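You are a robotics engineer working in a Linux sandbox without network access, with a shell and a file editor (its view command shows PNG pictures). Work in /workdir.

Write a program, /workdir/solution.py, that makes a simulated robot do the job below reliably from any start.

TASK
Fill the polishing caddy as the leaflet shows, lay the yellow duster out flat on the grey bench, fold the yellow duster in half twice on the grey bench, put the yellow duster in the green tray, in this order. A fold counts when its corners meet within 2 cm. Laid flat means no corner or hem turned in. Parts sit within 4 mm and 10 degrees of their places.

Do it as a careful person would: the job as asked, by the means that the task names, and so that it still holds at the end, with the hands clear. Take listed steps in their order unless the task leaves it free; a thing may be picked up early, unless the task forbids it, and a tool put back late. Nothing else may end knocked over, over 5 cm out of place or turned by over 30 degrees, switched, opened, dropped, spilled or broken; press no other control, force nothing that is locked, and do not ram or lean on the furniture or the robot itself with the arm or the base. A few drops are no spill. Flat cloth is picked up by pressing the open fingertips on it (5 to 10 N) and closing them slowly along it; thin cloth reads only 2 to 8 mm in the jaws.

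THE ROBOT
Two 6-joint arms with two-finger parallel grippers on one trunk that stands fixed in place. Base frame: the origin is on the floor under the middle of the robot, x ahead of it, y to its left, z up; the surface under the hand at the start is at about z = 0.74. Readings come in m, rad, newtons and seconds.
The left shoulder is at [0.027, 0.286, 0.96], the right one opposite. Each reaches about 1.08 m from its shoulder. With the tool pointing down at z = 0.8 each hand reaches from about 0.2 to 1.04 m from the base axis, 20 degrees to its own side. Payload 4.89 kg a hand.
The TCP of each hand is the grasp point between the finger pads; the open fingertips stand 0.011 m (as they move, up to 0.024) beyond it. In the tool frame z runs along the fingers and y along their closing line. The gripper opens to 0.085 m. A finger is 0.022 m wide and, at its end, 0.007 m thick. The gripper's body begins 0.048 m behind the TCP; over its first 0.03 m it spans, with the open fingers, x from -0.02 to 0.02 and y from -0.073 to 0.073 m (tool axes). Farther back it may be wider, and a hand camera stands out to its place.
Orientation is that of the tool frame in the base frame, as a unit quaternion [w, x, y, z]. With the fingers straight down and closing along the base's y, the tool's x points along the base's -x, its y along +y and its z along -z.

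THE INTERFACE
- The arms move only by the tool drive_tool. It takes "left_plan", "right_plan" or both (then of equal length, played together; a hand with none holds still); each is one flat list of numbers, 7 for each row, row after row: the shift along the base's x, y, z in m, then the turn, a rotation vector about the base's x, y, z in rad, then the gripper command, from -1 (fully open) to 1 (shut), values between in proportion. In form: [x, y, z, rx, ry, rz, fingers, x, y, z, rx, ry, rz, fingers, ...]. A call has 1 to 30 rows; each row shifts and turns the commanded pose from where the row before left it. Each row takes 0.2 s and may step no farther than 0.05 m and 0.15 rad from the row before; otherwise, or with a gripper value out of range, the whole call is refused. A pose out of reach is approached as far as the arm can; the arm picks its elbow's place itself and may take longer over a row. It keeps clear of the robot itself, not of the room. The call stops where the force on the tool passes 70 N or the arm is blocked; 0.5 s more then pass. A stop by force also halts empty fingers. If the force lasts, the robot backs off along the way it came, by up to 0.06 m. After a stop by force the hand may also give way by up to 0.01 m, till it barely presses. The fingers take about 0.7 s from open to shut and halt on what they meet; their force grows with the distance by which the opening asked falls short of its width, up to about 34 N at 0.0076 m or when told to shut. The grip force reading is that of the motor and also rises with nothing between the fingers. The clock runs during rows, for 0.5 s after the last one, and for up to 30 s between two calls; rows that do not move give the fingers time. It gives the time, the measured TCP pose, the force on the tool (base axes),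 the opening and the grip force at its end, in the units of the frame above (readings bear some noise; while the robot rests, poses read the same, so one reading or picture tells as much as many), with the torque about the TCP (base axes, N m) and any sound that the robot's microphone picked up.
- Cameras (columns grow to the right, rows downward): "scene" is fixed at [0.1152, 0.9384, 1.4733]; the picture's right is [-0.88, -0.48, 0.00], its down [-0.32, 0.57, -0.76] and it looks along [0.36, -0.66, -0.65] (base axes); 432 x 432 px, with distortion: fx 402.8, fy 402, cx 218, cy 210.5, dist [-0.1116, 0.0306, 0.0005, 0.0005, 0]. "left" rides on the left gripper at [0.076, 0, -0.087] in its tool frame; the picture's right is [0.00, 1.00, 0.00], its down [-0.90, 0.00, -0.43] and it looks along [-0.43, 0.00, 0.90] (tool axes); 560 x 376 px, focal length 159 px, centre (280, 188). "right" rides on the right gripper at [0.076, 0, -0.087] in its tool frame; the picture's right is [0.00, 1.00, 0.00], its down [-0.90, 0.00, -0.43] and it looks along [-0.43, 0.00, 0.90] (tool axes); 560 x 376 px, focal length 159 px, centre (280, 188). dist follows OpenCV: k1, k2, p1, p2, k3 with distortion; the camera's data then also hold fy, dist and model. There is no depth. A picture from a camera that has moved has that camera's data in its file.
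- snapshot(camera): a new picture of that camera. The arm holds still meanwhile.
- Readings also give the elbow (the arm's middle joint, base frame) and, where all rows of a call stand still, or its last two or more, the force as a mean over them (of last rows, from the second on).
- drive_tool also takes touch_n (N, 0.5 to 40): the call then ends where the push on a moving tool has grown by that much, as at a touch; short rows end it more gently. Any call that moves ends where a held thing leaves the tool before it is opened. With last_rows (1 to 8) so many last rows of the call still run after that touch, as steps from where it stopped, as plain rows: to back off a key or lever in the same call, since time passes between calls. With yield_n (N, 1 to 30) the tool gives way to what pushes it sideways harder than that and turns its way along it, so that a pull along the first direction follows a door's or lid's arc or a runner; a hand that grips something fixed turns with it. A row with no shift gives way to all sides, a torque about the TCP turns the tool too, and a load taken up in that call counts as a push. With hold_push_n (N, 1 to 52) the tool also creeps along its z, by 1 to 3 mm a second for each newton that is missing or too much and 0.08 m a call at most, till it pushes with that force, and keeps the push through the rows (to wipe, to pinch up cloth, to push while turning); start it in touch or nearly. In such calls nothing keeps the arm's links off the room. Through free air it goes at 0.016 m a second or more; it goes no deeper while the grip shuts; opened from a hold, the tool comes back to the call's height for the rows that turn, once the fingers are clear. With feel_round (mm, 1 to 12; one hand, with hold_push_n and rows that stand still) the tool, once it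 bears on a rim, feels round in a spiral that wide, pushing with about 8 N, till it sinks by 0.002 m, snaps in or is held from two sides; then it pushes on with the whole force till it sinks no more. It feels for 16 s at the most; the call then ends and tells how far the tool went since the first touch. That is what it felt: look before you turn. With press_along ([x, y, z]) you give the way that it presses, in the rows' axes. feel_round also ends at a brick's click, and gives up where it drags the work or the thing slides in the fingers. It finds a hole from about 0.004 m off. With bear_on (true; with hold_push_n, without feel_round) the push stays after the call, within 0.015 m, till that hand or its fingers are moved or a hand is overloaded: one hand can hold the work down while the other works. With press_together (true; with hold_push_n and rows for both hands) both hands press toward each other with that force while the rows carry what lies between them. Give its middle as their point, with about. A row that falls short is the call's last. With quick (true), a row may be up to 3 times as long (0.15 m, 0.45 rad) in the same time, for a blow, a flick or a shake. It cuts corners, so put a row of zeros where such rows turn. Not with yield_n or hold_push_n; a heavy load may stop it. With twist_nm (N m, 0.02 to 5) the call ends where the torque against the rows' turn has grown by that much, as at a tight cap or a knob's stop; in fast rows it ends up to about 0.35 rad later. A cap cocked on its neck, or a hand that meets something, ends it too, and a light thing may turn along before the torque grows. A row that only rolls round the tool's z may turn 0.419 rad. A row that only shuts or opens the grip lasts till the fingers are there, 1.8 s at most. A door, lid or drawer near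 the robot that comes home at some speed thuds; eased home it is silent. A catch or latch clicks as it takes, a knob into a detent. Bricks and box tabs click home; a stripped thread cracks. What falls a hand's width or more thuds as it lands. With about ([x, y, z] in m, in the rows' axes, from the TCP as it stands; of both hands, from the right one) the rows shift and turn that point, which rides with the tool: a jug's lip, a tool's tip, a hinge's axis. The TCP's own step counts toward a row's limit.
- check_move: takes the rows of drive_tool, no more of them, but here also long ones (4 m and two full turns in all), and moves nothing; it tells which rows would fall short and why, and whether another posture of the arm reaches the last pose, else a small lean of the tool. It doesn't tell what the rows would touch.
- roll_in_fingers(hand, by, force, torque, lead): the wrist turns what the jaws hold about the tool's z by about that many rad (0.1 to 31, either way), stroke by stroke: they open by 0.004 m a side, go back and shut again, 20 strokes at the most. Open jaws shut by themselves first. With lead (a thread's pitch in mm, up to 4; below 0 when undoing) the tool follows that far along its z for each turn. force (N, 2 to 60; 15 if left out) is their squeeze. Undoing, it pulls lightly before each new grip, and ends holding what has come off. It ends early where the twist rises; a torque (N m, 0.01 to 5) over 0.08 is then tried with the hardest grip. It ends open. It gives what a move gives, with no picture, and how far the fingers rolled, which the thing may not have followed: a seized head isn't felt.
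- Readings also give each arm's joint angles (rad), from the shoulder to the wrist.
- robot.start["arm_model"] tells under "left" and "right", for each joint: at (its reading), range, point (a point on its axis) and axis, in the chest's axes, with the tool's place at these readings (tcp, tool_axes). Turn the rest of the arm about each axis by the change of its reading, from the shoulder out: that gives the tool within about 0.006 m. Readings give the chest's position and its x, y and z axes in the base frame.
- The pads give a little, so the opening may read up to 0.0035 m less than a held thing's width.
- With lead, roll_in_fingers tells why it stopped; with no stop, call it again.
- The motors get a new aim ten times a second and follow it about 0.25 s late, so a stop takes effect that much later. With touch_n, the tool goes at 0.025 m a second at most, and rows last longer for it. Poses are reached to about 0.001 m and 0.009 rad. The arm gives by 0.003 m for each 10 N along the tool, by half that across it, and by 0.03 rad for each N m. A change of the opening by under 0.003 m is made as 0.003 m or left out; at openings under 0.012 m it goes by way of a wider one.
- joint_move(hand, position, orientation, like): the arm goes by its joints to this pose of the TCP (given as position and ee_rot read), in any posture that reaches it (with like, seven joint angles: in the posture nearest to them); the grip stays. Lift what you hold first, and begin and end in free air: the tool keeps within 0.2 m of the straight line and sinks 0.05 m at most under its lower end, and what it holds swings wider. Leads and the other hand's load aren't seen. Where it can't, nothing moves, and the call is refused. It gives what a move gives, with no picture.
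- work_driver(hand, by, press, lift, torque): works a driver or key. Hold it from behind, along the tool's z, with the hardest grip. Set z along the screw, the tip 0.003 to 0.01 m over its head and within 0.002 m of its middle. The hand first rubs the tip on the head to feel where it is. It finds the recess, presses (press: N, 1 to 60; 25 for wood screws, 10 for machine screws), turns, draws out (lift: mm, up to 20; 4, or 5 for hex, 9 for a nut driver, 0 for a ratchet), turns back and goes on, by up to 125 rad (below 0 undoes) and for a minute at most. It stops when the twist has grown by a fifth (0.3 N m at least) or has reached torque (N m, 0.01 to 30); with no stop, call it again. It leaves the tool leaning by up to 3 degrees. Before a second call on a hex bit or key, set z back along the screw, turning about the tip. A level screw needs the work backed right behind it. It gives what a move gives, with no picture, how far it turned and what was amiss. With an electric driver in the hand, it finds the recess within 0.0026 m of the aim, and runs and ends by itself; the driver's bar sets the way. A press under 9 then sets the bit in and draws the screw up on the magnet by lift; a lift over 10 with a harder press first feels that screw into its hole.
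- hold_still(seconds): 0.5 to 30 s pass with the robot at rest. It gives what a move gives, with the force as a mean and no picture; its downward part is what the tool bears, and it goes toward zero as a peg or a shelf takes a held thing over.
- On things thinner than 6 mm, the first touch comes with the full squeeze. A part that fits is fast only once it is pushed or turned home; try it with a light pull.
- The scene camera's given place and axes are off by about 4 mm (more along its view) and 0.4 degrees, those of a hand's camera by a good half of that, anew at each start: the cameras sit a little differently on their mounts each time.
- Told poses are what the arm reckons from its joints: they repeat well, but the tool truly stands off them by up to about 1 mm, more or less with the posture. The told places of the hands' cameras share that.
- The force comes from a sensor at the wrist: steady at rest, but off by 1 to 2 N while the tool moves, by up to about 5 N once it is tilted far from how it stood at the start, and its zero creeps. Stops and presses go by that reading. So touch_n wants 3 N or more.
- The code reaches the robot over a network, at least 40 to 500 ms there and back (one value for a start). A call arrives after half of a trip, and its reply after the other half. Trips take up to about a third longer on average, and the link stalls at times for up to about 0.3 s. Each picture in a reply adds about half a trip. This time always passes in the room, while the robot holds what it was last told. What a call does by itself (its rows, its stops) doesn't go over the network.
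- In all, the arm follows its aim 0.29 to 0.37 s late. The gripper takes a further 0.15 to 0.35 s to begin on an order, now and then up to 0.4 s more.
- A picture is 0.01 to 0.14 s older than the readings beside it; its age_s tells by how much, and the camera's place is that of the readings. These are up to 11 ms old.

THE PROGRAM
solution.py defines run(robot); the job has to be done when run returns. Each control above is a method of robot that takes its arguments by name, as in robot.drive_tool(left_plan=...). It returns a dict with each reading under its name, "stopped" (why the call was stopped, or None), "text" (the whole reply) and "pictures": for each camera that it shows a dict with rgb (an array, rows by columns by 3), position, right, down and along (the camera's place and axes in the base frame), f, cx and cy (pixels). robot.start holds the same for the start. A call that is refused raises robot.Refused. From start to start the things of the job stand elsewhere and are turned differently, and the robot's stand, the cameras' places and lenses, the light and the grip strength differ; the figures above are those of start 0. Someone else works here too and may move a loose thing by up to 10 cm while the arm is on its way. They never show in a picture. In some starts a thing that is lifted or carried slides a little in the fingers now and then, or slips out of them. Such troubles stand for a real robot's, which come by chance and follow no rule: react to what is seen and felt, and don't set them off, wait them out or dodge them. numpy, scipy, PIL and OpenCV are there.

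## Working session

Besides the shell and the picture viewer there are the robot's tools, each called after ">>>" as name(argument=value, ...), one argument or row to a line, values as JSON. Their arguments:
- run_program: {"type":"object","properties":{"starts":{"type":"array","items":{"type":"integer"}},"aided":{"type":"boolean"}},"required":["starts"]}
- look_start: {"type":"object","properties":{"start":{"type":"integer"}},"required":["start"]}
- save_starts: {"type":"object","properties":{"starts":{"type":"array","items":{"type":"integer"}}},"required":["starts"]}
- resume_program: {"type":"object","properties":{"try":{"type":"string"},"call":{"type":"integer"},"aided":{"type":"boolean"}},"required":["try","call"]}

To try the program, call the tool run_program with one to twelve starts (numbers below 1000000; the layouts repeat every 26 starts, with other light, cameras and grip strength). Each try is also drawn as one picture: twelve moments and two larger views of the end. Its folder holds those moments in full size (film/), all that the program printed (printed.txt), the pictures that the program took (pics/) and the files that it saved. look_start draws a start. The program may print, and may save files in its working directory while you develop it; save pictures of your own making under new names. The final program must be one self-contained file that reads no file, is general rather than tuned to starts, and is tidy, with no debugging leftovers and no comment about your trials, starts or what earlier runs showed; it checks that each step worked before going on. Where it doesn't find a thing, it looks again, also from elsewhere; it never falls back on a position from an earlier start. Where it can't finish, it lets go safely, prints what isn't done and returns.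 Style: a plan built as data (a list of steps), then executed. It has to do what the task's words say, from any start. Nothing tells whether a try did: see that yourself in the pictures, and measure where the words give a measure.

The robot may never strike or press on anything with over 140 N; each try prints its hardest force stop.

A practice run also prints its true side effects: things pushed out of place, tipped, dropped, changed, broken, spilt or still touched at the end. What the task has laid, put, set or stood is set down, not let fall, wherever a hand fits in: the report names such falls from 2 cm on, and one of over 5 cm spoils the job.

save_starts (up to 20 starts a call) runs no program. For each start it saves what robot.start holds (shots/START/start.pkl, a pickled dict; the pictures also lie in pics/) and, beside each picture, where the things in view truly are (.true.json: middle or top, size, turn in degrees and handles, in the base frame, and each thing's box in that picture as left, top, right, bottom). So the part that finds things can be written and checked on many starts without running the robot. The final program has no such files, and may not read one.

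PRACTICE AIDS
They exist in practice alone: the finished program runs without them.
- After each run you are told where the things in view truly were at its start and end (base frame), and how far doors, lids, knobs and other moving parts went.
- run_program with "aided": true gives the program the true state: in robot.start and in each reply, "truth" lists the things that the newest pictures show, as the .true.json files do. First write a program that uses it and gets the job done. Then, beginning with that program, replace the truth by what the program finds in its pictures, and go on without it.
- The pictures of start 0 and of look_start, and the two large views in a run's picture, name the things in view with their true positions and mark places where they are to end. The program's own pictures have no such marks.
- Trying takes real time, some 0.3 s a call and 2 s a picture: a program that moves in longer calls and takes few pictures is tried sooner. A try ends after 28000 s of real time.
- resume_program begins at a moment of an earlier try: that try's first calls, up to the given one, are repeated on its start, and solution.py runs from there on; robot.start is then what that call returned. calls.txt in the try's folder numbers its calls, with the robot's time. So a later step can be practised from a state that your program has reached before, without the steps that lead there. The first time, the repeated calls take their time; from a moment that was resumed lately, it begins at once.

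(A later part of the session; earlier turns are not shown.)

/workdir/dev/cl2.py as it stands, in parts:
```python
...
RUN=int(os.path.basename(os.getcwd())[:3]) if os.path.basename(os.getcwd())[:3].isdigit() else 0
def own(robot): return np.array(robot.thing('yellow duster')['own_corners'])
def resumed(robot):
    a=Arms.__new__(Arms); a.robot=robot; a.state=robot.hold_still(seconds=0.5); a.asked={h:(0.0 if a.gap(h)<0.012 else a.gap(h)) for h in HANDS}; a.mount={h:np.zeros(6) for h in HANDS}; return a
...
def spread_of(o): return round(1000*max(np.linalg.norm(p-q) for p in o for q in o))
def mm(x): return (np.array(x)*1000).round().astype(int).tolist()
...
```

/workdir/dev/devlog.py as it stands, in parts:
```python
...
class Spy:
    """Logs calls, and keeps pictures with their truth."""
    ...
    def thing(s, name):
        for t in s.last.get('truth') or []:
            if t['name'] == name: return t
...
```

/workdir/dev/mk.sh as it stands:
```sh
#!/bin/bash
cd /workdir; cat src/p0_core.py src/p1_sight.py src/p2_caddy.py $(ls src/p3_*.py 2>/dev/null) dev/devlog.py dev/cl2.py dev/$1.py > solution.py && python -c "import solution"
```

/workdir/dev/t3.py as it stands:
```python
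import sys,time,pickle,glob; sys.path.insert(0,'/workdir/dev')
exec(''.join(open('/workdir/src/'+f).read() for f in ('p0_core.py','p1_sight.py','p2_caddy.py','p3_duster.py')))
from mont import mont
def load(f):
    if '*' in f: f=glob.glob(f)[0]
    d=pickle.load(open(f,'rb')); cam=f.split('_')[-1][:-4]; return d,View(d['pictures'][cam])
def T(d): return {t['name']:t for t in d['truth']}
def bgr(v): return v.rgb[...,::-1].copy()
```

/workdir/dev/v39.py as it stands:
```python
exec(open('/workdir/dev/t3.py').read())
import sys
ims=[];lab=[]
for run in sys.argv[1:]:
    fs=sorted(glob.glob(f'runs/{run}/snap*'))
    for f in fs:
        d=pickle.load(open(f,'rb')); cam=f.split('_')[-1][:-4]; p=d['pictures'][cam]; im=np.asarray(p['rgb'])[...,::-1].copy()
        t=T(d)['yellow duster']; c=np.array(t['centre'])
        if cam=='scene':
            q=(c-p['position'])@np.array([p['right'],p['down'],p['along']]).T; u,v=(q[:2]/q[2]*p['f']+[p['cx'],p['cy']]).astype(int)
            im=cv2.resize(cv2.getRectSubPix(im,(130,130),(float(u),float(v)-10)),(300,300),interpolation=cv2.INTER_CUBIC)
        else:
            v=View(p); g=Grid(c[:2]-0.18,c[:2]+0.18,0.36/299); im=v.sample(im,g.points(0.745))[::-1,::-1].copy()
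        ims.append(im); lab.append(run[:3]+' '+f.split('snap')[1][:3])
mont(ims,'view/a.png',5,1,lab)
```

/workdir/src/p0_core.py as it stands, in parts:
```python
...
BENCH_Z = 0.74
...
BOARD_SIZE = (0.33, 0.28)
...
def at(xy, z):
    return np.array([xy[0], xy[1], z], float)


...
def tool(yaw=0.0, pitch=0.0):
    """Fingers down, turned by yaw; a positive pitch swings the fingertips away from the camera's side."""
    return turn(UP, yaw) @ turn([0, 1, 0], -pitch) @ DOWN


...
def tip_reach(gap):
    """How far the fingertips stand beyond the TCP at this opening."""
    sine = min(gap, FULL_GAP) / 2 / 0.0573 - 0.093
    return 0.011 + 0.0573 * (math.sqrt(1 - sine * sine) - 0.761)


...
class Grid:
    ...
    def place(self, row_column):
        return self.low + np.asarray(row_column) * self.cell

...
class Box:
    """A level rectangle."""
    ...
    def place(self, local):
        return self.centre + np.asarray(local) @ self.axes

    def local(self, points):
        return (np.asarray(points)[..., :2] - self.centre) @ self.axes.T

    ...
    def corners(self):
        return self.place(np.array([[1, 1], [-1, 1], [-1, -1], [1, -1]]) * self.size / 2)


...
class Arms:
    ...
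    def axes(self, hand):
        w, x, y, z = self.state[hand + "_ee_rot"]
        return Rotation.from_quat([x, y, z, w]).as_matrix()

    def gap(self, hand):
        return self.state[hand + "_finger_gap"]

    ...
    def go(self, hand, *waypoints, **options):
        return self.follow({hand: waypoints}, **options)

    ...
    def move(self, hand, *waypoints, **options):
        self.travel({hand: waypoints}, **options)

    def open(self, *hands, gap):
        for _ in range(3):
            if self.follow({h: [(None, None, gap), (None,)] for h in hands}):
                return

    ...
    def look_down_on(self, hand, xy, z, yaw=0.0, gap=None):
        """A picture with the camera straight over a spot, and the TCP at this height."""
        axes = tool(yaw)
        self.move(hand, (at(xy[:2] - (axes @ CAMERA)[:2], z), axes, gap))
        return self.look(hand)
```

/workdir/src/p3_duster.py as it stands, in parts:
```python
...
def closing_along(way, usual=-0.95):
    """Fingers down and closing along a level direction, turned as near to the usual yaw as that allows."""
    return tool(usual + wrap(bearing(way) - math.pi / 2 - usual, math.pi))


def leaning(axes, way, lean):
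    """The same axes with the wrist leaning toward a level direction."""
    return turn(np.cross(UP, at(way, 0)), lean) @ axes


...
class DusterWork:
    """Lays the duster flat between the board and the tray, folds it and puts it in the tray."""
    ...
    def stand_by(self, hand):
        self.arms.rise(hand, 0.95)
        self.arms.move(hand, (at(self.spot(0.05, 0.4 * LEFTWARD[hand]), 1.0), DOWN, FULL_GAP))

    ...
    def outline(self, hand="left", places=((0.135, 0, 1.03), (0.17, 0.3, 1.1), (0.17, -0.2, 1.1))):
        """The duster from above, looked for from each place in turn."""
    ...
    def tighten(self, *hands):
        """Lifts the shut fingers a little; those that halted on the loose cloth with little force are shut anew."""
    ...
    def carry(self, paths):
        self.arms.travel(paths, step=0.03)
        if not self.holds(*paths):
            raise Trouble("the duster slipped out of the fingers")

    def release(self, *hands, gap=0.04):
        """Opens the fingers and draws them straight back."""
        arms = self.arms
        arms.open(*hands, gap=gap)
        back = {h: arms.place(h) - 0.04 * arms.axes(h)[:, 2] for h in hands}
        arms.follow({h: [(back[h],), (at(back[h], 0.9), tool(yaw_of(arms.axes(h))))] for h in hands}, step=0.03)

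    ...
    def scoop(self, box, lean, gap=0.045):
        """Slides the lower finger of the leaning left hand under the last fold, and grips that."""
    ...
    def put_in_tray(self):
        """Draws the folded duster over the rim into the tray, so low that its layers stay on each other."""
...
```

View /workdir/view/a.png

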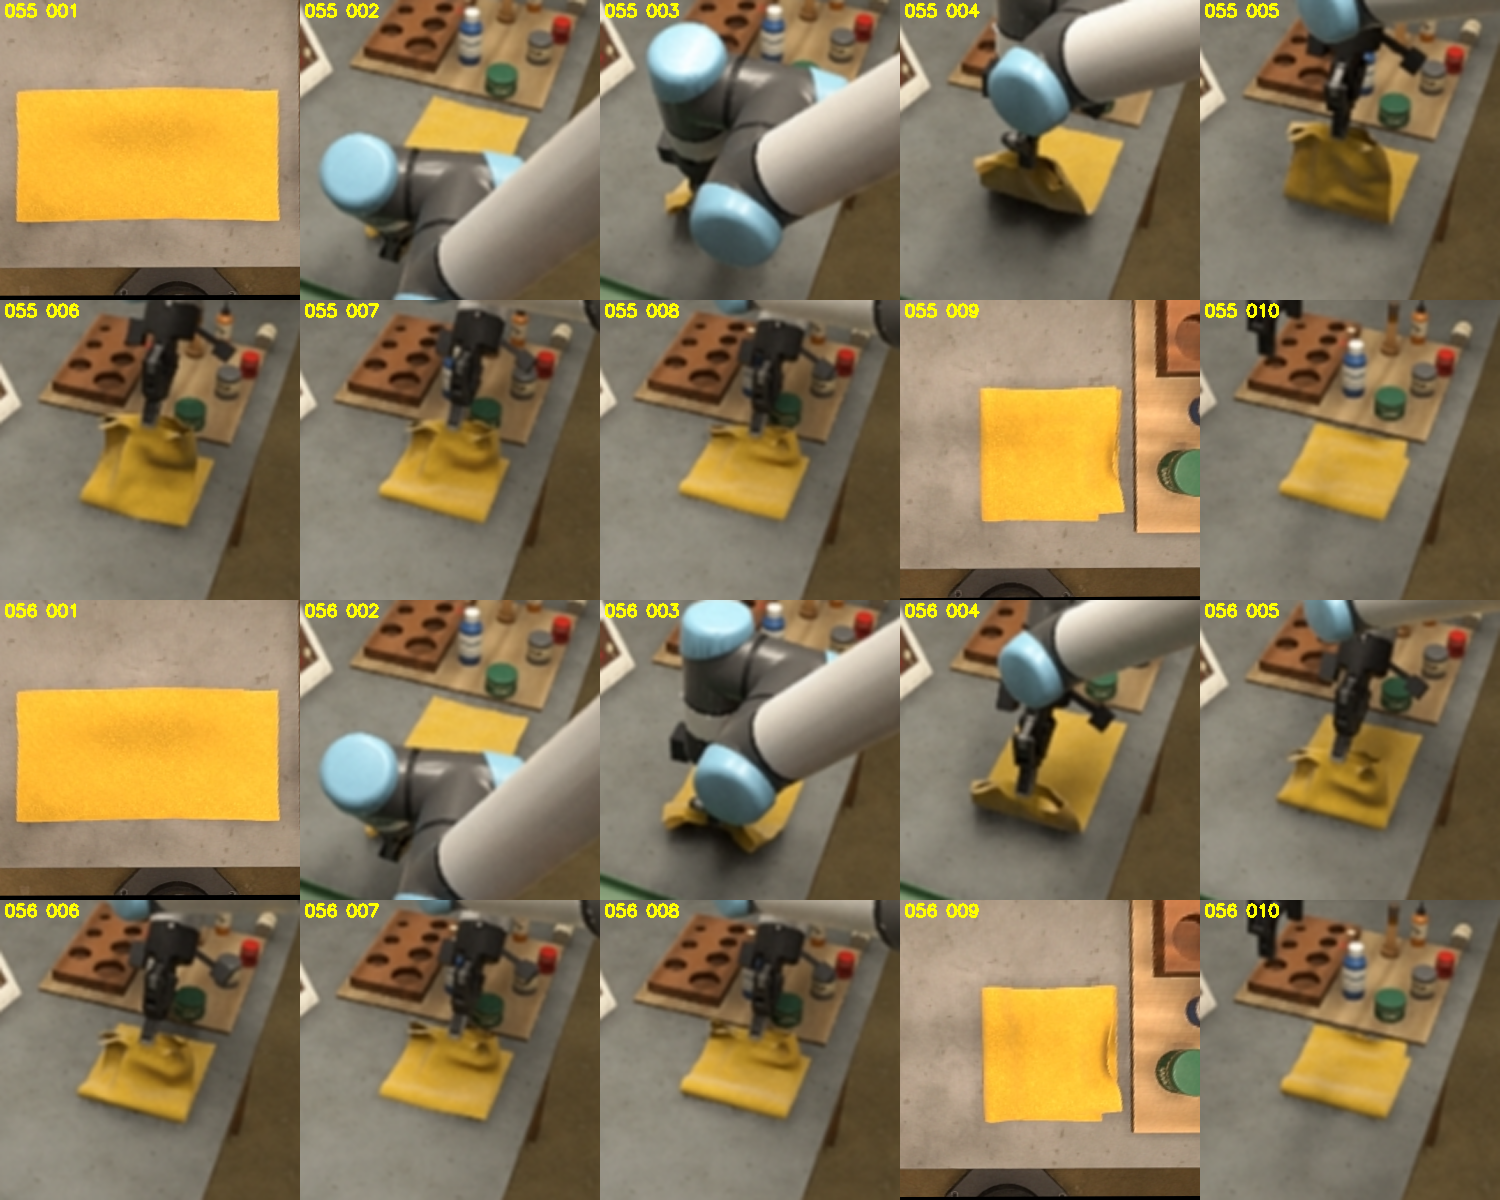

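```bash
cd /workdir; cat > dev/t_room.py <<'EOF'
import json,glob,numpy as np,math
for s in range(26):
    T={}
    for f in glob.glob(f'shots/{s}/pics/*.true.json')+glob.glob(f'shots/{s}/*.true.json'):
        j=json.load(open(f)); j=j if isinstance(j,list) else j.get('things',j)
        for t in j: T[t['name']]=t
    if s==0: print(list(T), T.get('green tray'), T.get('caddy board'))
    b=T['caddy board']; tr=T.get('green tray') or T.get('duster tray'); c=T['polishing caddy']
    g=lambda t: np.array(t.get('centre') or t.get('top') or t.get('middle'))
    by=math.radians((b['yaw']+45)%90-45); ty=math.radians((tr['yaw']+45)%90-45)
    oy=g(b)[1]+0.14*math.cos(by)+0.165*abs(math.sin(by))+0.185
    wall=g(tr)[1]-0.115*(math.cos(ty)+abs(math.sin(ty)))
    be=T.get('grey bench'); front=g(be)[0]-0.4 if be else float('nan')
    print(s,'oy %.3f front %.3f wall %.3f trayx %.3f tyaw %.0f byaw %.0f caddy %s'%(oy,front,wall-oy,g(tr)[0]-front,math.degrees(ty),math.degrees(by),(g(c)[:2]-(front,oy)).round(3)))
EOF
python dev/t_room.py
```

```text
['green wax tin', 'steel wool roll', 'red touch-up pot', 'cream touch-up pot', 'blue polish bottle', 'orange oil bottle', 'round dusting brush', 'yellow duster', 'grey bench', 'duster tray', 'caddy board', 'polishing caddy'] None {'name': 'caddy board', 'centre': [0.605, -0.13, 0.751], 'size': [0.28, 0.33, 0.023], 'yaw': -90.0, 'tilt': 0, 'foot_top_z': [0.74, 0.763], 'box': [86, 102, 231, 222]}
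0 oy 0.195 front 0.395 wall 0.201 trayx 0.171 tyaw 14 byaw 0 caddy [ 0.295 -0.325]
1 oy 0.195 front 0.445 wall 0.181 trayx 0.171 tyaw -11 byaw 0 caddy [ 0.295 -0.325]
2 oy 0.295 front 0.395 wall 0.159 trayx 0.189 tyaw -14 byaw 0 caddy [ 0.295 -0.325]
3 oy 0.195 front 0.395 wall 0.192 trayx 0.216 tyaw 13 byaw 0 caddy [ 0.295 -0.325]
4 oy 0.195 front 0.445 wall 0.123 trayx 0.213 tyaw -2 byaw 0 caddy [ 0.295 -0.325]
5 oy 0.195 front 0.395 wall 0.122 trayx 0.227 tyaw 24 byaw 0 caddy [ 0.295 -0.325]
6 oy 0.195 front 0.395 wall 0.162 trayx 0.222 tyaw -35 byaw 0 caddy [ 0.295 -0.325]
7 oy 0.195 front 0.395 wall 0.193 trayx 0.269 tyaw 17 byaw 0 caddy [ 0.295 -0.325]
8 oy 0.245 front 0.445 wall 0.228 trayx 0.188 tyaw -5 byaw 0 caddy [ 0.295 -0.325]
9 oy 0.245 front 0.395 wall 0.095 trayx 0.165 tyaw 7 byaw 0 caddy [ 0.295 -0.325]
10 oy 0.295 front 0.445 wall 0.084 trayx 0.195 tyaw 5 byaw 0 caddy [ 0.295 -0.325]
11 oy 0.095 front 0.445 wall 0.250 trayx 0.210 tyaw -2 byaw 0 caddy [ 0.295 -0.325]
12 oy 0.245 front 0.445 wall 0.186 trayx 0.166 tyaw 1 byaw 0 caddy [ 0.295 -0.325]
13 oy 0.095 front 0.445 wall 0.235 trayx 0.274 tyaw 6 byaw 0 caddy [ 0.295 -0.325]
14 oy 0.195 front 0.395 wall 0.100 trayx 0.176 tyaw -5 byaw 0 caddy [ 0.295 -0.325]
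15 oy 0.095 front 0.445 wall 0.127 trayx 0.240 tyaw -7 byaw 0 caddy [ 0.295 -0.325]
16 oy 0.295 front 0.395 wall 0.110 trayx 0.212 tyaw -2 byaw 0 caddy [ 0.295 -0.325]
17 oy 0.195 front 0.395 wall 0.139 trayx 0.141 tyaw -5 byaw 0 caddy [ 0.295 -0.325]
18 oy 0.195 front 0.395 wall 0.112 trayx 0.177 tyaw 3 byaw 0 caddy [ 0.295 -0.325]Traceback (most recent call last):
  File "/workdir/dev/t_room.py", line 8, in <module>
    b=T['caddy board']; tr=T.get('green tray') or T.get('duster tray'); c=T['polishing caddy']
                                                                          ~^^^^^^^^^^^^^^^^^^^
KeyError: 'polishing caddy'
```

```bash
cd /workdir; cat > dev/exp24.py <<'EOF'
def rel(robot,a,tag,hand='left'):
    robot.snapshot(camera='scene'); o=own(robot); t=robot.thing('yellow duster')
    print(tag,'spread',spread_of(o),mm(o-(a.place(hand) if tag!='end' else o.mean(0))),'top',t['top_z'],'gap',a.gap(hand)); return o
VARS=[(0.6,0.016,[(0.12,0.83,0.3),(0.07,0.88,0.0),(0.0,0.89,-0.3),(-0.06,0.868,-0.6),(-0.11,0.825,-0.8),(-0.134,0.777,-0.8)]),
      (0.6,0.006,[(0.13,0.83,0.3),(0.07,0.885,0.0),(0.0,0.90,-0.3),(-0.07,0.875,-0.6),(-0.12,0.825,-0.8),(-0.144,0.777,-0.8)])]
def run(robot):
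    robot=Spy(robot); a=resumed(robot); d=DusterWork(a,None); h='left'
    d.origin=np.array([0.445,0.097 if 'start11' in os.getcwd() else 0.2])
    lean,depth,prof=VARS[(RUN-57)%len(VARS)]
    d.stand_by('right')
    box=d.outline().box; o0=own(robot); w=box.axes[1]
    box.size[1]+=2*(0.016-depth)
    print(d.scoop(box,lean), mm(box.local(a.place(h)))); rel(robot,a,'scooped')
    d.carry({h:[(a.place(h)+at(w*0.05,0),)]}); o=rel(robot,a,'dragged')
    box.centre=box.centre+w*((o-o0)[np.argsort(o[:,1])[:2],1].mean()); print(mm(box.local(a.place(h))))
    d.carry({h:[(at(box.place((0.005,y)),z),leaning(closing_along(w),w,lean)) for y,z,lean in prof]}); rel(robot,a,'down')
    d.release(h,gap=0.022); s=d.outline(); b=s.box; o=rel(robot,a,'end'); print(mm(b.size),mm(b.centre-d.origin),mm(np.linalg.norm(s.edge - b.corners()[:, None], axis=-1).min(1)))
    if RUN==57:
        class L: board=Box((0.655,-0.23),0,BOARD_SIZE)
        d.layout=L
        try: d.put_in_tray()
        except Trouble as t: print(t)
        rel(robot,a,'end')
EOF
bash dev/mk.sh exp24
```

```text
(no output)
```

>>> resume_program(
  try="041_start11",
  call=210,
  aided=true,
)

```text
start 11: the program ran to its end; ended at 511 s after 41 calls; force stops 0; side effects: none; picture: runs/057_start11/film.png
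truly, at the start (base frame, m): green wax tin middle [0.564, -0.113, 0.767], turned 115.0 degrees; steel wool roll middle [0.527, -0.213, 0.773], turned -90.0 degrees; red touch-up pot middle [0.505, -0.281, 0.769], turned 140.0 degrees; cream touch-up pot middle [0.5, -0.404, 0.756], turned -1.0 degrees; blue polish bottle middle [0.635, -0.171, 0.797], turned -71.0 degrees; orange oil bottle middle [0.572, -0.361, 0.795], turned 58.0 degrees; round dusting brush middle [0.61, -0.31, 0.801], turned -90.0 degrees; yellow duster middle [0.645, 0.101, 0.762], its own corners [[0.706, 0.128, 0.744], [0.728, 0.044, 0.742], [0.65, 0.128, 0.789], [0.571, 0.176, 0.746]], 20% lying open; grey bench top [0.845, 0.1, 0.74], turned -90.0 degrees; duster tray top [0.655, 0.464, 0.744], turned -92.0 degrees; caddy board middle [0.655, -0.23, 0.751], turned -90.0 degrees; polishing caddy middle [0.74, -0.23, 0.761], turned -90.0 degrees
truly, at the end (base frame, m): green wax tin middle [0.564, -0.113, 0.767], turned 115.0 degrees; steel wool roll middle [0.527, -0.213, 0.773], turned -90.0 degrees; red touch-up pot middle [0.505, -0.281, 0.769], turned 140.0 degrees; cream touch-up pot middle [0.5, -0.404, 0.756], turned -1.0 degrees; blue polish bottle middle [0.635, -0.171, 0.797], turned -71.0 degrees; orange oil bottle middle [0.572, -0.361, 0.795], turned 58.0 degrees; round dusting brush middle [0.61, -0.31, 0.801], turned -90.0 degrees; yellow duster middle [0.661, 0.46, 0.749], its own corners [[0.735, 0.39, 0.754], [0.739, 0.403, 0.757], [0.728, 0.372, 0.745], [0.727, 0.373, 0.751]], 27% lying open; grey bench top [0.845, 0.1, 0.74], turned -90.0 degrees; duster tray top [0.655, 0.464, 0.744], turned -92.0 degrees; green tray middle [0.655, 0.464, 0.751], turned -92.0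 degrees; caddy board middle [0.655, -0.23, 0.751], turned -90.0 degrees; teal painting t-shirt middle [0.851, 0.687, 0.771], its own corners (two of the hem, then the upper outer ends) [[0.817, 0.674, 0.747], [0.844, 0.671, 0.741], [0.908, 0.602, 0.741], [0.823, 0.789, 0.741]], the middle of its top edge [0.894, 0.705, 0.742], 21% lying open; polishing caddy middle [0.74, -0.23, 0.761], turned -90.0 degrees
True [4, 131]
scooped spread 312 [[63, 17, -33], [57, 19, -35], [76, -292, -46], [76, -291, -39]] top 0.782 gap 0.0044
dragged spread 313 [[63, 15, -36], [58, 16, -39], [74, -296, -47], [74, -294, -40]] top 0.782 gap 0.0044
[4, 135]
down spread 69 [[69, 33, -11], [65, 42, -4], [70, -19, -36], [70, -18, -31]] top 0.794 gap 0.004
end spread 24 [[-1, -5, 1], [3, 10, 10], [-1, -3, -9], [-1, -3, -4]] top 0.762 gap 0.0851
[163, 160] [135, -25] [6, 5, 5, 7]
end spread 35 [[3, 6, 2], [7, 19, 5], [-4, -13, -7], [-5, -12, -1]] top 0.767 gap 0.0851
```

>>> resume_program(
  try="041_start11",
  call=210,
  aided=true,
)

```text
start 11: the program ran to its end; ended at 479 s after 20 calls; force stops 0; side effects: none; picture: runs/058_start11/film.png
truly, at the start (base frame, m): green wax tin middle [0.564, -0.113, 0.767], turned 115.0 degrees; steel wool roll middle [0.527, -0.213, 0.773], turned -90.0 degrees; red touch-up pot middle [0.505, -0.281, 0.769], turned 140.0 degrees; cream touch-up pot middle [0.5, -0.404, 0.756], turned -1.0 degrees; blue polish bottle middle [0.635, -0.171, 0.797], turned -71.0 degrees; orange oil bottle middle [0.572, -0.361, 0.795], turned 58.0 degrees; round dusting brush middle [0.61, -0.31, 0.801], turned -90.0 degrees; yellow duster middle [0.645, 0.101, 0.762], its own corners [[0.706, 0.128, 0.744], [0.728, 0.044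, 0.742], [0.65, 0.128, 0.789], [0.571, 0.176, 0.746]], 20% lying open; grey bench top [0.845, 0.1, 0.74], turned -90.0 degrees; duster tray top [0.655, 0.464, 0.744], turned -92.0 degrees; caddy board middle [0.655, -0.23, 0.751], turned -90.0 degrees; polishing caddy middle [0.74, -0.23, 0.761], turned -90.0 degrees
truly, at the end (base frame, m): green wax tin middle [0.563, -0.118, 0.767], turned 110.0 degrees; steel wool roll middle [0.527, -0.213, 0.773], turned -90.0 degrees; red touch-up pot middle [0.505, -0.281, 0.769], turned 140.0 degrees; cream touch-up pot middle [0.5, -0.404, 0.756], turned -1.0 degrees; blue polish bottle middle [0.635, -0.171, 0.797], turned -71.0 degrees; orange oil bottle middle [0.572, -0.361, 0.795], turned 58.0 degrees; round dusting brush middle [0.61, -0.31, 0.801], turned -90.0 degrees; yellow duster middle [0.585, 0.069, 0.744], its own corners [[0.655, -0.009, 0.752], [0.658, 0.005, 0.759], [0.659, -0.007, 0.741], [0.659, -0.006, 0.748]], 26% lying open; grey bench top [0.845, 0.1, 0.74], turned -90.0 degrees; duster tray top [0.655, 0.464, 0.744], turned -92.0 degrees; caddy board middle [0.655, -0.23, 0.751], turned -90.0 degrees; polishing caddy middle [0.74, -0.23, 0.761], turned -90.0 degrees; caddy leaflet middle [0.986, 0.111, 0.873], turned -104.0 degrees
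True [4, 141]
scooped spread 315 [[61, 10, -46], [57, 12, -46], [76, -302, -46], [76, -300, -40]] top 0.782 gap 0.0024
dragged spread 315 [[61, 10, -47], [58, 11, -47], [74, -304, -47], [75, -302, -41]] top 0.782 gap 0.0024
[5, 143]
down spread 71 [[64, 42, -9], [57, 49, 0], [73, -10, -36], [73, -9, -29]] top 0.795 gap 0.002
end spread 22 [[-3, -5, 2], [0, 9, 9], [1, -3, -9], [1, -2, -2]] top 0.763 gap 0.0851
[160, 160] [135, -23] [3, 5, 4, 6]
```

```bash
cd /workdir; python dev/v39.py 057_start11 058_start11
```

```text
(no output)
```

View /workdir/view/a.png

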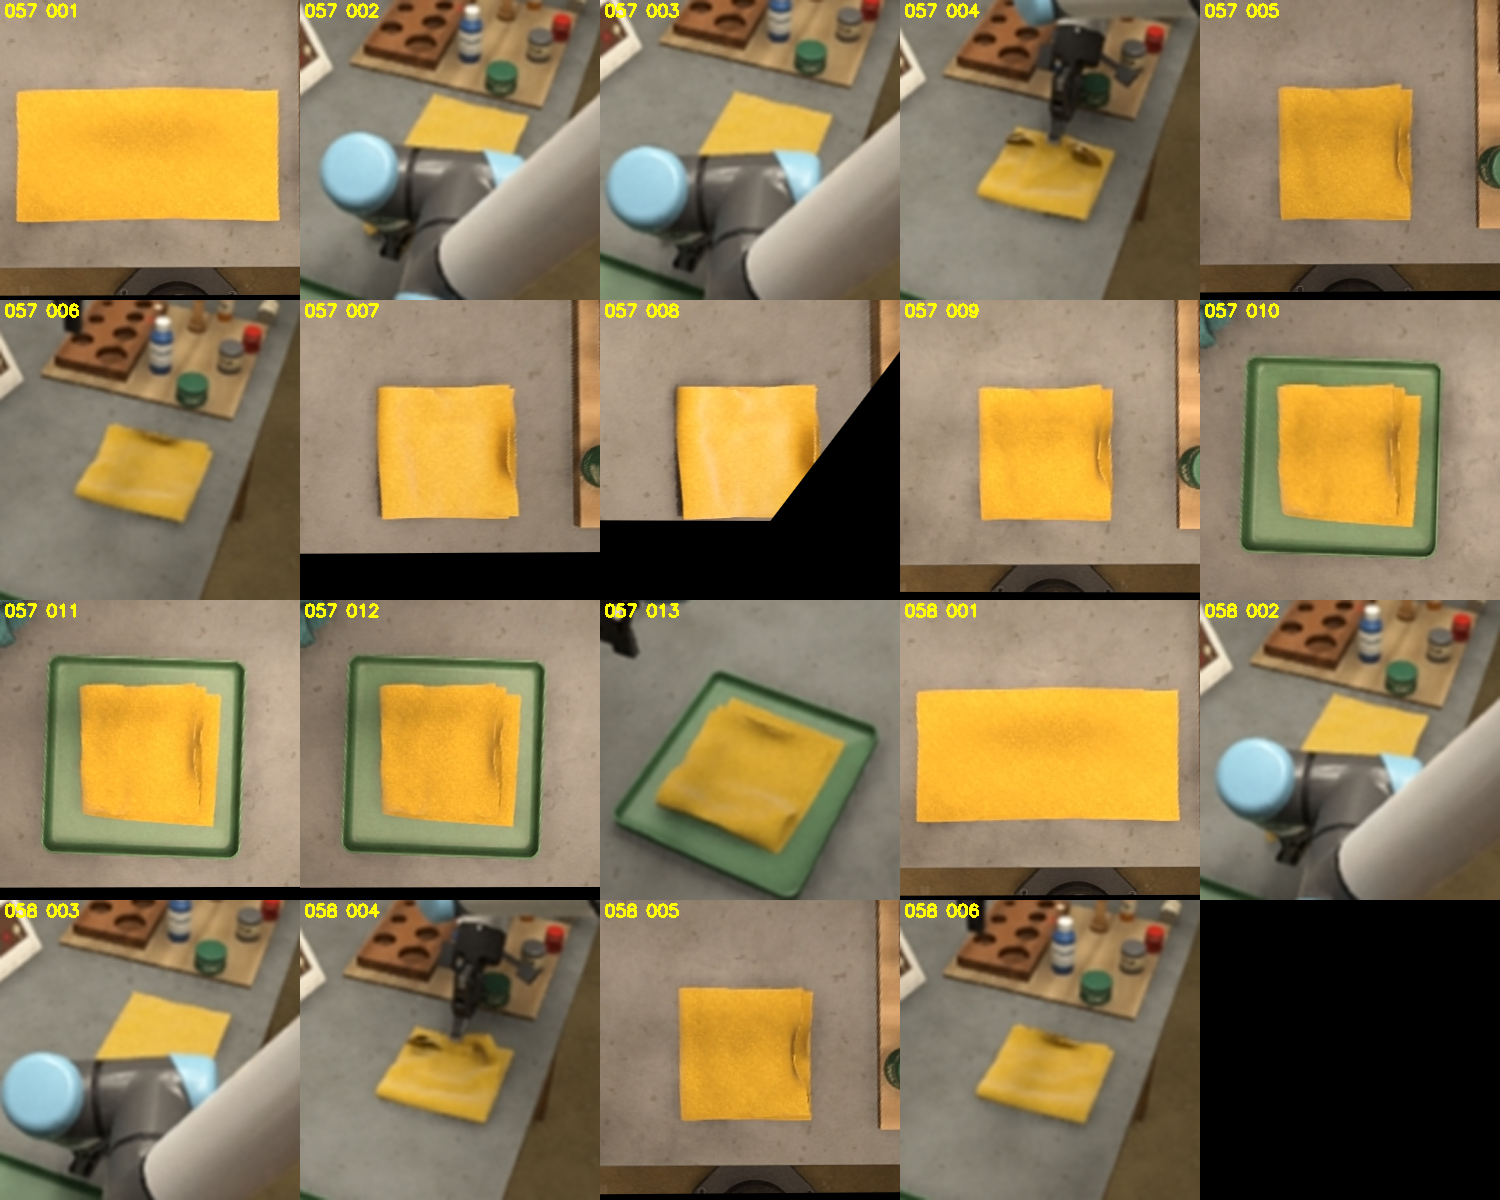

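```bash
cd /workdir; tail -42 runs/057_start11/calls.txt | cut -c1-110; cat > dev/exp25.py <<'EOF'
def rel(robot,a,tag,hand='left'):
    robot.snapshot(camera='scene'); o=own(robot); t=robot.thing('yellow duster')
    print(tag,'spread',spread_of(o),mm(o-o.mean(0)),'from tcp',mm(o.mean(0)-a.place(hand)),'top',t['top_z'],'gap',a.gap(hand)); return o
VARS=[(0.6,0.045,0.016),(0.9,0.03,0.024)]
def run(robot):
    robot=Spy(robot); a=resumed(robot); d=DusterWork(a,None); h='left'
    d.origin=np.array([0.445,0.097 if 'start11' in os.getcwd() else 0.2])
    lean,gap,depth=VARS[(RUN-59)%len(VARS)]
    box=d.outline().box; way=box.axes[1]; rel(robot,a,'start')
    axes = leaning(closing_along(way), way, lean)
    toe = axes[:, 2] * tip_reach(gap) - axes[:, 1] * np.sign(axes[2, 1]) * (gap / 2 + 0.007)
    before, under = (box.place((0.005, box.size[1] / 2 + beyond)) for beyond in (0.012, -depth))
    a.move("left", (at(before, 0.85) - toe, axes, gap), (at(before, BENCH_Z + 0.01) - toe,))
    a.go("left", (at(before, BENCH_Z - 0.01) - toe,), touch_n=3); print('toe',mm(a.place(h)+toe))
    a.go("left", (at(under - toe[:2], a.place("left")[2] + 0.0005),), step=0.012); rel(robot,a,'under')
    a.go("left", (None, None, 0.0), (None,)); rel(robot,a,'shut')
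    d.tighten(h); rel(robot,a,'tight')
    tray=Box((0.655,0.464),math.radians(-2),(0.23,0.23))
    axes = leaning(closing_along(tray.axes[1]), tray.axes[1], 0.6)
    d.carry({h:[(at(a.place("left"), 0.81),),(at(tray.place((0.008,-0.115)),0.825),axes)]}); rel(robot,a,'rim')
    d.carry({h:[(at(tray.place((0.008,r)),z),axes) for r,z in ((-0.02, 0.81), (0.04, 0.785), (0.073, 0.777))]}); rel(robot,a,'in')
    d.release(h,gap=0.022); rel(robot,a,'end')
EOF
bash dev/mk.sh exp25
```

```text
210 455.4 s snapshot
211 456.5 s hold_still
212 457.4 s drive_tool
213 458.2 s drive_tool
214 458.3 s snapshot
215 460.7 s drive_tool
216 462.2 s drive_tool
217 463.5 s drive_tool
218 465.3 s drive_tool
219 467.4 s drive_tool
220 467.5 s snapshot
221 468.6 s drive_tool
222 468.6 s snapshot
223 472.7 s drive_tool
224 472.8 s snapshot
225 474.3 s drive_tool
226 476.5 s drive_tool
227 477.6 s drive_tool
228 479.1 s drive_tool
229 479.1 s snapshot
230 479.3 s snapshot
231 481.2 s drive_tool
232 481.3 s snapshot
233 482.7 s drive_tool
234 482.8 s snapshot
235 486.2 s drive_tool
236 486.2 s snapshot
237 489.5 s drive_tool
238 491.0 s drive_tool
239 492.3 s drive_tool
240 494.1 s drive_tool
241 496.2 s drive_tool
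242 500.7 s drive_tool
243 502.1 s drive_tool
244 504.2 s drive_tool
245 505.3 s drive_tool
246 507.8 s drive_tool
247 507.9 s snapshot
248 510.1 s drive_tool
249 510.2 s snapshot
250 510.5 s snapshot
251 510.7 s snapshot
```

```bash
cd /workdir; python - <<'EOF'
s=open('dev/exp25.py').read()
s=s.replace("    box=d.outline().box; way=box.axes[1]; rel(robot,a,'start')\n","""    box=d.outline().box; w=box.axes[1]; o0=own(robot); d.scoop(box,0.6)
    d.carry({h:[(a.place(h)+at(w*0.055,0),)]}); box.centre=box.centre+w*0.051
    prof=[(0.12,0.83,0.3),(0.07,0.88,0.0),(0.0,0.89,-0.3),(-0.06,0.868,-0.6),(-0.115,0.825,-0.8),(-0.139,0.777,-0.8)]
    d.carry({h:[(at(box.place((0.005,y)),z),leaning(closing_along(w),w,l)) for y,z,l in prof]})
    d.release(h,gap=0.022)
    box=d.outline().box; way=box.axes[1]; rel(robot,a,'start')
""")
open('dev/exp25.py','w').write(s)
EOF
bash dev/mk.sh exp25
```

```text
(no output)
```

>>> resume_program(
  try="041_start11",
  call=210,
  aided=true,
)

```text
start 11: the program ran to its end; ended at 496 s after 31 calls; force stops 0; side effects: none; picture: runs/059_start11/film.png
truly, at the start (base frame, m): green wax tin middle [0.564, -0.113, 0.767], turned 115.0 degrees; steel wool roll middle [0.527, -0.213, 0.773], turned -90.0 degrees; red touch-up pot middle [0.505, -0.281, 0.769], turned 140.0 degrees; cream touch-up pot middle [0.5, -0.404, 0.756], turned -1.0 degrees; blue polish bottle middle [0.635, -0.171, 0.797], turned -71.0 degrees; orange oil bottle middle [0.572, -0.361, 0.795], turned 58.0 degrees; round dusting brush middle [0.61, -0.31, 0.801], turned -90.0 degrees; yellow duster middle [0.645, 0.101, 0.762], its own corners [[0.706, 0.128, 0.744], [0.728, 0.044, 0.742], [0.65, 0.128, 0.789], [0.571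, 0.176, 0.746]], 20% lying open; grey bench top [0.845, 0.1, 0.74], turned -90.0 degrees; duster tray top [0.655, 0.464, 0.744], turned -92.0 degrees; caddy board middle [0.655, -0.23, 0.751], turned -90.0 degrees; polishing caddy middle [0.74, -0.23, 0.761], turned -90.0 degrees
truly, at the end (base frame, m): green wax tin middle [0.564, -0.113, 0.767], turned 115.0 degrees; steel wool roll middle [0.527, -0.213, 0.773], turned -90.0 degrees; red touch-up pot middle [0.505, -0.281, 0.769], turned 140.0 degrees; cream touch-up pot middle [0.5, -0.404, 0.756], turned -1.0 degrees; blue polish bottle middle [0.635, -0.171, 0.797], turned -71.0 degrees; orange oil bottle middle [0.572, -0.361, 0.795], turned 58.0 degrees; round dusting brush middle [0.61, -0.31, 0.801], turned -90.0 degrees; yellow duster middle [0.664, 0.453, 0.748], its own corners [[0.735, 0.387, 0.757], [0.735, 0.396, 0.761], [0.738, 0.366, 0.745], [0.738, 0.368, 0.752]], 28% lying open; grey bench top [0.845, 0.1, 0.74], turned -90.0 degrees; duster tray top [0.655, 0.464, 0.744], turned -92.0 degrees; green tray middle [0.655, 0.464, 0.751], turned -92.0 degrees; teal painting t-shirt middle [0.851, 0.687, 0.771], its own corners (two of the hem, then the upper outer ends) [[0.817, 0.674, 0.747], [0.844, 0.671, 0.741], [0.908, 0.602, 0.741], [0.823, 0.789, 0.741]], the middle of its top edge [0.894, 0.705, 0.742], 21% lying open; caddy board middle [0.655, -0.23, 0.751], turned -90.0 degrees; polishing caddy middle [0.74, -0.23, 0.761], turned -90.0 degrees
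start spread 21 [[-3, -4, 2], [-3, 6, 8], [4, -1, -10], [4, 1, -2]] from tcp [6, -102, -281] top 0.763 gap 0.0851
toe [592, 167, 739]
under spread 20 [[-3, -5, 2], [-3, 5, 8], [4, -1, -10], [3, 1, -2]] from tcp [72, -139, -23] top 0.763 gap 0.0451
shut spread 23 [[-3, -1, 4], [-3, 8, 8], [4, -5, -10], [4, -2, -2]] from tcp [72, -148, -23] top 0.765 gap 0.0029
tight spread 24 [[-3, -1, 3], [-3, 10, 8], [3, -6, -10], [3, -3, -2]] from tcp [73, -146, -37] top 0.776 gap 0.0029
rim spread 32 [[-1, 6, 2], [-1, 16, 8], [1, -12, -9], [1, -10, -1]] from tcp [67, -134, -75] top 0.814 gap 0.0029
in spread 35 [[-2, 8, 3], [-2, 18, 7], [1, -13, -9], [1, -11, -2]] from tcp [71, -157, -24] top 0.768 gap 0.0029
end spread 34 [[-2, 8, 3], [-2, 17, 7], [1, -13, -9], [1, -11, -2]] from tcp [70, -180, -147] top 0.767 gap 0.022
```

>>> resume_program(
  try="041_start11",
  call=210,
  aided=true,
)

```text
start 11: the program ran to its end; ended at 497 s after 31 calls; force stops 0; side effects: none; picture: runs/060_start11/film.png
truly, at the start (base frame, m): green wax tin middle [0.564, -0.113, 0.767], turned 115.0 degrees; steel wool roll middle [0.527, -0.213, 0.773], turned -90.0 degrees; red touch-up pot middle [0.505, -0.281, 0.769], turned 140.0 degrees; cream touch-up pot middle [0.5, -0.404, 0.756], turned -1.0 degrees; blue polish bottle middle [0.635, -0.171, 0.797], turned -71.0 degrees; orange oil bottle middle [0.572, -0.361, 0.795], turned 58.0 degrees; round dusting brush middle [0.61, -0.31, 0.801], turned -90.0 degrees; yellow duster middle [0.645, 0.101, 0.762], its own corners [[0.706, 0.128, 0.744], [0.728, 0.044, 0.742], [0.65, 0.128, 0.789], [0.571, 0.176, 0.746]], 20% lying open; grey bench top [0.845, 0.1, 0.74], turned -90.0 degrees; duster tray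 top [0.655, 0.464, 0.744], turned -92.0 degrees; caddy board middle [0.655, -0.23, 0.751], turned -90.0 degrees; polishing caddy middle [0.74, -0.23, 0.761], turned -90.0 degrees
truly, at the end (base frame, m): green wax tin middle [0.564, -0.113, 0.767], turned 115.0 degrees; steel wool roll middle [0.527, -0.213, 0.773], turned -90.0 degrees; red touch-up pot middle [0.505, -0.281, 0.769], turned 140.0 degrees; cream touch-up pot middle [0.5, -0.404, 0.756], turned -1.0 degrees; blue polish bottle middle [0.635, -0.171, 0.797], turned -71.0 degrees; orange oil bottle middle [0.572, -0.361, 0.795], turned 58.0 degrees; round dusting brush middle [0.61, -0.31, 0.801], turned -90.0 degrees; yellow duster middle [0.671, 0.439, 0.749], its own corners [[0.742, 0.358, 0.754], [0.745, 0.39, 0.759], [0.746, 0.358, 0.745], [0.746, 0.36, 0.751]], 28% lying open; grey bench top [0.845, 0.1, 0.74], turned -90.0 degrees; duster tray top [0.655, 0.464, 0.744], turned -92.0 degrees; green tray middle [0.655, 0.464, 0.751], turned -92.0 degrees; teal painting t-shirt middle [0.851, 0.687, 0.771], its own corners (two of the hem, then the upper outer ends) [[0.817, 0.674, 0.747], [0.844, 0.671, 0.741], [0.908, 0.602, 0.741], [0.823, 0.789, 0.741]], the middle of its top edge [0.894, 0.705, 0.742], 21% lying open; caddy board middle [0.655, -0.23, 0.751], turned -90.0 degrees; polishing caddy middle [0.74, -0.23, 0.761], turned -90.0 degrees
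start spread 21 [[-3, -5, 3], [-3, 6, 8], [4, -2, -10], [4, 0, -2]] from tcp [5, -102, -279] top 0.763 gap 0.0851
toe [591, 166, 740]
under spread 21 [[-3, -5, 3], [-3, 6, 8], [4, -2, -10], [4, 1, -2]] from tcp [72, -154, -21] top 0.763 gap 0.0304
shut spread 23 [[-3, -6, 2], [-3, 8, 9], [3, -3, -10], [3, -1, -2]] from tcp [72, -162, -21] top 0.766 gap 0.0015
tight spread 24 [[-3, -5, 3], [-3, 10, 9], [2, -3, -10], [2, -1, -2]] from tcp [72, -161, -35] top 0.775 gap 0.0015
rim spread 25 [[-2, -4, 4], [0, 15, 6], [1, -6, -8], [1, -5, -1]] from tcp [57, -153, -75] top 0.808 gap 0.0015
in spread 35 [[-3, -8, 2], [0, 23, 6], [1, -9, -8], [1, -7, -1]] from tcp [79, -169, -25] top 0.778 gap 0.0015
end spread 35 [[-3, -8, 2], [0, 24, 7], [1, -8, -7], [1, -6, -1]] from tcp [78, -193, -148] top 0.774 gap 0.0224
```

```bash
cd /workdir; cat > dev/exp26.py <<'EOF'
def rel(robot,a,tag,hand='left'):
    robot.snapshot(camera='scene'); o=own(robot); t=robot.thing('yellow duster')
    print(tag,'spread',spread_of(o),mm(o-o.mean(0)),'from tcp',mm(o.mean(0)-a.place(hand)),'top',t['top_z'],'gap',a.gap(hand)); return o
def scoop2(robot,a,d,box,way,lean,gap,depth,dx=0.005):
    s=np.sign(way@box.axes[1])
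    axes = leaning(closing_along(way), way, lean)
    toe = axes[:, 2] * tip_reach(gap) - axes[:, 1] * np.sign(axes[2, 1]) * (gap / 2 + 0.007)
    before, under = (box.place((dx, s*(box.size[1] / 2 + beyond))) for beyond in (0.012, -depth))
    a.move("left", (at(before, 0.85) - toe, axes, gap), (at(before, BENCH_Z + 0.01) - toe,))
    a.go("left", (at(before, BENCH_Z - 0.01) - toe,), touch_n=3)
    a.go("left", (at(under - toe[:2], a.place("left")[2] + 0.0005),), step=0.012)
    a.go("left", (None, None, 0.0), (None,))
    d.tighten('left'); rel(robot,a,'tight')
def run(robot):
    robot=Spy(robot); a=resumed(robot); d=DusterWork(a,None); h='left'
    d.origin=np.array([0.445,0.097 if 'start11' in os.getcwd() else 0.2])
    V='CED'[(RUN-61)%3]; print(V)
    box=d.outline().box; w=box.axes[1]; o0=own(robot); d.scoop(box,0.6)
    d.carry({h:[(a.place(h)+at(w*0.055,0),)]}); box.centre=box.centre+w*0.051
    s=1
    if V=='E':
        d.carry({h:[(at(a.place(h)[:2]+w*0.02,0.776),)]}); d.release(h,gap=0.022); box=d.outline().box; w=box.axes[1]; s=-1
        scoop2(robot,a,d,box,-w,0.6,0.045,0.016)
    prof=[(0.12,0.83,0.3),(0.07,0.88,0.0),(0.0,0.89,-0.3),(-0.06,0.868,-0.6),(-0.115,0.825,-0.8),(-0.139,0.777,-0.8)]
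    d.carry({h:[(at(box.place((0.005,s*y)),z),leaning(closing_along(w),w,s*l)) for y,z,l in prof]})
    d.release(h,gap=0.022)
    box=d.outline().box; way=box.axes[1]; rel(robot,a,'start')
    if V=='C':
        for dx in (0.0,0.055,-0.055):
            p=box.place((dx,box.size[1]/2-0.014)); z=BENCH_Z+tip_reach(0.02)
            a.move(h,(at(p,z+0.04),tool(-math.pi/2),0.02)); a.go(h,(at(p,z+0.02),)); a.go(h,(at(p,z-0.005),),touch_n=5); a.go(h,(at(p,z+0.04),)); rel(robot,a,'pressed')
        box=d.outline().box; way=box.axes[1]
    if V=='D': scoop2(robot,a,d,box,way,0.8,0.06,0.03)
    else: scoop2(robot,a,d,box,way,0.6,0.045,0.016)
    tray=Box((0.655,0.464),math.radians(-2),(0.23,0.23))
    axes = leaning(closing_along(tray.axes[1]), tray.axes[1], 0.6)
    if V=='E':
        d.carry({h:[(at(a.place("left"), 0.83),),(at(tray.place((0.008,-0.115)),0.84),axes)]}); rel(robot,a,'rim')
        d.carry({h:[(at(tray.place((0.008,r)),z),axes) for r,z in ((0.0, 0.825), (0.068, 0.815), (0.068, 0.777))]}); rel(robot,a,'in')
    else:
        d.carry({h:[(at(a.place("left"), 0.81),),(at(tray.place((0.008,-0.115)),0.825),axes)]}); rel(robot,a,'rim')
        d.carry({h:[(at(tray.place((0.008,r)),z),axes) for r,z in ((-0.02, 0.81), (0.04, 0.785), (0.07, 0.777))]}); rel(robot,a,'in')
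    d.release(h,gap=0.022); rel(robot,a,'end'); a.look_down_on(h,tray.centre,1.0)
EOF
bash dev/mk.sh exp26
```

```text
(no output)
```

>>> resume_program(
  try="041_start11",
  call=210,
  aided=true,
)

```text
start 11: the program ran to its end; ended at 518 s after 49 calls; force stops 0; side effects: none; picture: runs/061_start11/film.png
truly, at the start (base frame, m): green wax tin middle [0.564, -0.113, 0.767], turned 115.0 degrees; steel wool roll middle [0.527, -0.213, 0.773], turned -90.0 degrees; red touch-up pot middle [0.505, -0.281, 0.769], turned 140.0 degrees; cream touch-up pot middle [0.5, -0.404, 0.756], turned -1.0 degrees; blue polish bottle middle [0.635, -0.171, 0.797], turned -71.0 degrees; orange oil bottle middle [0.572, -0.361, 0.795], turned 58.0 degrees; round dusting brush middle [0.61, -0.31, 0.801], turned -90.0 degrees; yellow duster middle [0.645, 0.101, 0.762], its own corners [[0.706, 0.128, 0.744], [0.728, 0.044, 0.742], [0.65, 0.128, 0.789], [0.571, 0.176, 0.746]], 20% lying open; grey bench top [0.845, 0.1, 0.74], turned -90.0 degrees; duster tray top [0.655, 0.464, 0.744], turned -92.0 degrees; caddy board middle [0.655, -0.23, 0.751], turned -90.0 degrees; polishing caddy middle [0.74, -0.23, 0.761], turned -90.0 degrees
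truly, at the end (base frame, m): green wax tin middle [0.564, -0.113, 0.767], turned 115.0 degrees; steel wool roll middle [0.527, -0.213, 0.773], turned -90.0 degrees; red touch-up pot middle [0.505, -0.281, 0.769], turned 140.0 degrees; cream touch-up pot middle [0.5, -0.404, 0.756], turned -1.0 degrees; blue polish bottle middle [0.635, -0.171, 0.797], turned -71.0 degrees; orange oil bottle middle [0.572, -0.361, 0.795], turned 58.0 degrees; round dusting brush middle [0.61, -0.31, 0.801], turned -90.0 degrees; yellow duster middle [0.663, 0.45, 0.748], its own corners [[0.734, 0.383, 0.756], [0.736, 0.394, 0.761], [0.736, 0.363, 0.745], [0.736, 0.364, 0.752]], 27% lying open; grey bench top [0.845, 0.1, 0.74], turned -90.0 degrees; duster tray top [0.655, 0.464, 0.744], turned -92.0 degrees; green tray middle [0.655, 0.464, 0.751], turned -92.0 degrees; caddy board middle [0.655, -0.23, 0.751], turned -90.0 degrees; teal painting t-shirt middle [0.851, 0.687, 0.771], its own corners (two of the hem, then the upper outer ends) [[0.817, 0.674, 0.747], [0.844, 0.671, 0.741], [0.908, 0.602, 0.741], [0.823, 0.789, 0.741]], the middle of its top edge [0.894, 0.705, 0.742], 21% lying open; polishing caddy middle [0.74, -0.23, 0.761], turned -90.0 degrees
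C
start spread 24 [[-3, -4, 3], [-3, 8, 10], [2, -3, -11], [2, -1, -4]] from tcp [4, -102, -279] top 0.763 gap 0.0851
pressed spread 24 [[-3, -4, 3], [-3, 8, 11], [2, -3, -10], [2, -1, -3]] from tcp [76, -143, -53] top 0.763 gap 0.02
pressed spread 24 [[-3, -4, 3], [-2, 8, 11], [2, -3, -10], [3, -1, -3]] from tcp [23, -143, -53] top 0.762 gap 0.02
pressed spread 24 [[-3, -4, 3], [-2, 7, 11], [2, -3, -10], [3, -1, -3]] from tcp [133, -145, -52] top 0.763 gap 0.02
tight spread 27 [[-2, -1, 3], [-2, 11, 10], [2, -7, -10], [2, -5, -2]] from tcp [73, -146, -37] top 0.776 gap 0.0024
rim spread 33 [[0, 5, 2], [0, 16, 9], [0, -11, -10], [0, -9, -2]] from tcp [66, -135, -74] top 0.813 gap 0.0024
in spread 36 [[-1, 7, 2], [0, 18, 7], [1, -14, -9], [1, -12, -2]] from tcp [71, -158, -25] top 0.773 gap 0.0029
end spread 35 [[-2, 7, 2], [0, 18, 7], [0, -13, -9], [0, -12, -2]] from tcp [70, -180, -147] top 0.77 gap 0.0216
```

>>> resume_program(
  try="041_start11",
  call=210,
  aided=true,
)

```text
start 11: the program crashed; ended at 507 s after 35 calls; force stops 0; side effects: none; picture: runs/062_start11/film.png
truly, at the start (base frame, m): green wax tin middle [0.564, -0.113, 0.767], turned 115.0 degrees; steel wool roll middle [0.527, -0.213, 0.773], turned -90.0 degrees; red touch-up pot middle [0.505, -0.281, 0.769], turned 140.0 degrees; cream touch-up pot middle [0.5, -0.404, 0.756], turned -1.0 degrees; blue polish bottle middle [0.635, -0.171, 0.797], turned -71.0 degrees; orange oil bottle middle [0.572, -0.361, 0.795], turned 58.0 degrees; round dusting brush middle [0.61, -0.31, 0.801], turned -90.0 degrees; yellow duster middle [0.645, 0.101, 0.762], its own corners [[0.706, 0.128, 0.744], [0.728, 0.044, 0.742], [0.65, 0.128, 0.789], [0.571, 0.176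, 0.746]], 20% lying open; grey bench top [0.845, 0.1, 0.74], turned -90.0 degrees; duster tray top [0.655, 0.464, 0.744], turned -92.0 degrees; caddy board middle [0.655, -0.23, 0.751], turned -90.0 degrees; polishing caddy middle [0.74, -0.23, 0.761], turned -90.0 degrees
truly, at the end (base frame, m): green wax tin middle [0.564, -0.113, 0.767], turned 115.0 degrees; steel wool roll middle [0.527, -0.213, 0.773], turned -90.0 degrees; red touch-up pot middle [0.505, -0.281, 0.769], turned 140.0 degrees; cream touch-up pot middle [0.5, -0.404, 0.756], turned -1.0 degrees; blue polish bottle middle [0.635, -0.171, 0.797], turned -71.0 degrees; orange oil bottle middle [0.572, -0.361, 0.795], turned 58.0 degrees; round dusting brush middle [0.61, -0.31, 0.801], turned -90.0 degrees; yellow duster middle [0.586, 0.227, 0.745], its own corners [[0.66, 0.303, 0.741], [0.653, 0.303, 0.741], [0.66, 0.296, 0.759], [0.659, 0.302, 0.748]], 26% lying open; grey bench top [0.845, 0.1, 0.74], turned -90.0 degrees; duster tray top [0.645, 0.419, 0.744], turned -87.0 degrees; green tray middle [0.645, 0.419, 0.751], turned -87.0 degrees; caddy board middle [0.655, -0.23, 0.751], turned -90.0 degrees; polishing caddy middle [0.74, -0.23, 0.761], turned -90.0 degrees; teal painting t-shirt middle [0.851, 0.687, 0.771], its own corners (two of the hem, then the upper outer ends) [[0.817, 0.674, 0.747], [0.844, 0.671, 0.741], [0.908, 0.602, 0.741], [0.823, 0.789, 0.741]], the middle of its top edge [0.894, 0.705, 0.742], 21% lying open; caddy leaflet middle [0.986, 0.111, 0.873], turned -104.0 degrees
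E
tight spread 307 [[8, 152, 0], [6, 154, 0], [-9, -154, 0], [-4, -153, 1]] from tcp [57, 136, -47] top 0.782 gap 0.0035
start spread 14 [[2, 1, -4], [-6, 1, -4], [2, -5, 6], [0, 4, 0]] from tcp [0, 228, -286] top 0.768 gap 0.0847
tight spread 21 [[2, 2, -6], [-5, 2, -6], [2, -5, 12], [1, 1, 1]] from tcp [73, -14, -51] top 0.767 gap 0.0
Traceback (most recent call last):
  File "solution.py", line 1358, in run
    d.carry({h:[(at(a.place("left"), 0.83),),(at(tray.place((0.008,-0.115)),0.84),axes)]}); rel(robot,a,'rim')
    ~~~~~~~^^^^^^^^^^^^^^^^^^^^^^^^^^^^^^^^^^^^^^^^^^^^^^^^^^^^^^^^^^^^^^^^^^^^^^^^^^^^^^^
  File "solution.py", line 1042, in carry
    raise Trouble("the duster slipped out of the fingers")
<run_path>.Trouble: the duster slipped out of the fingers
```

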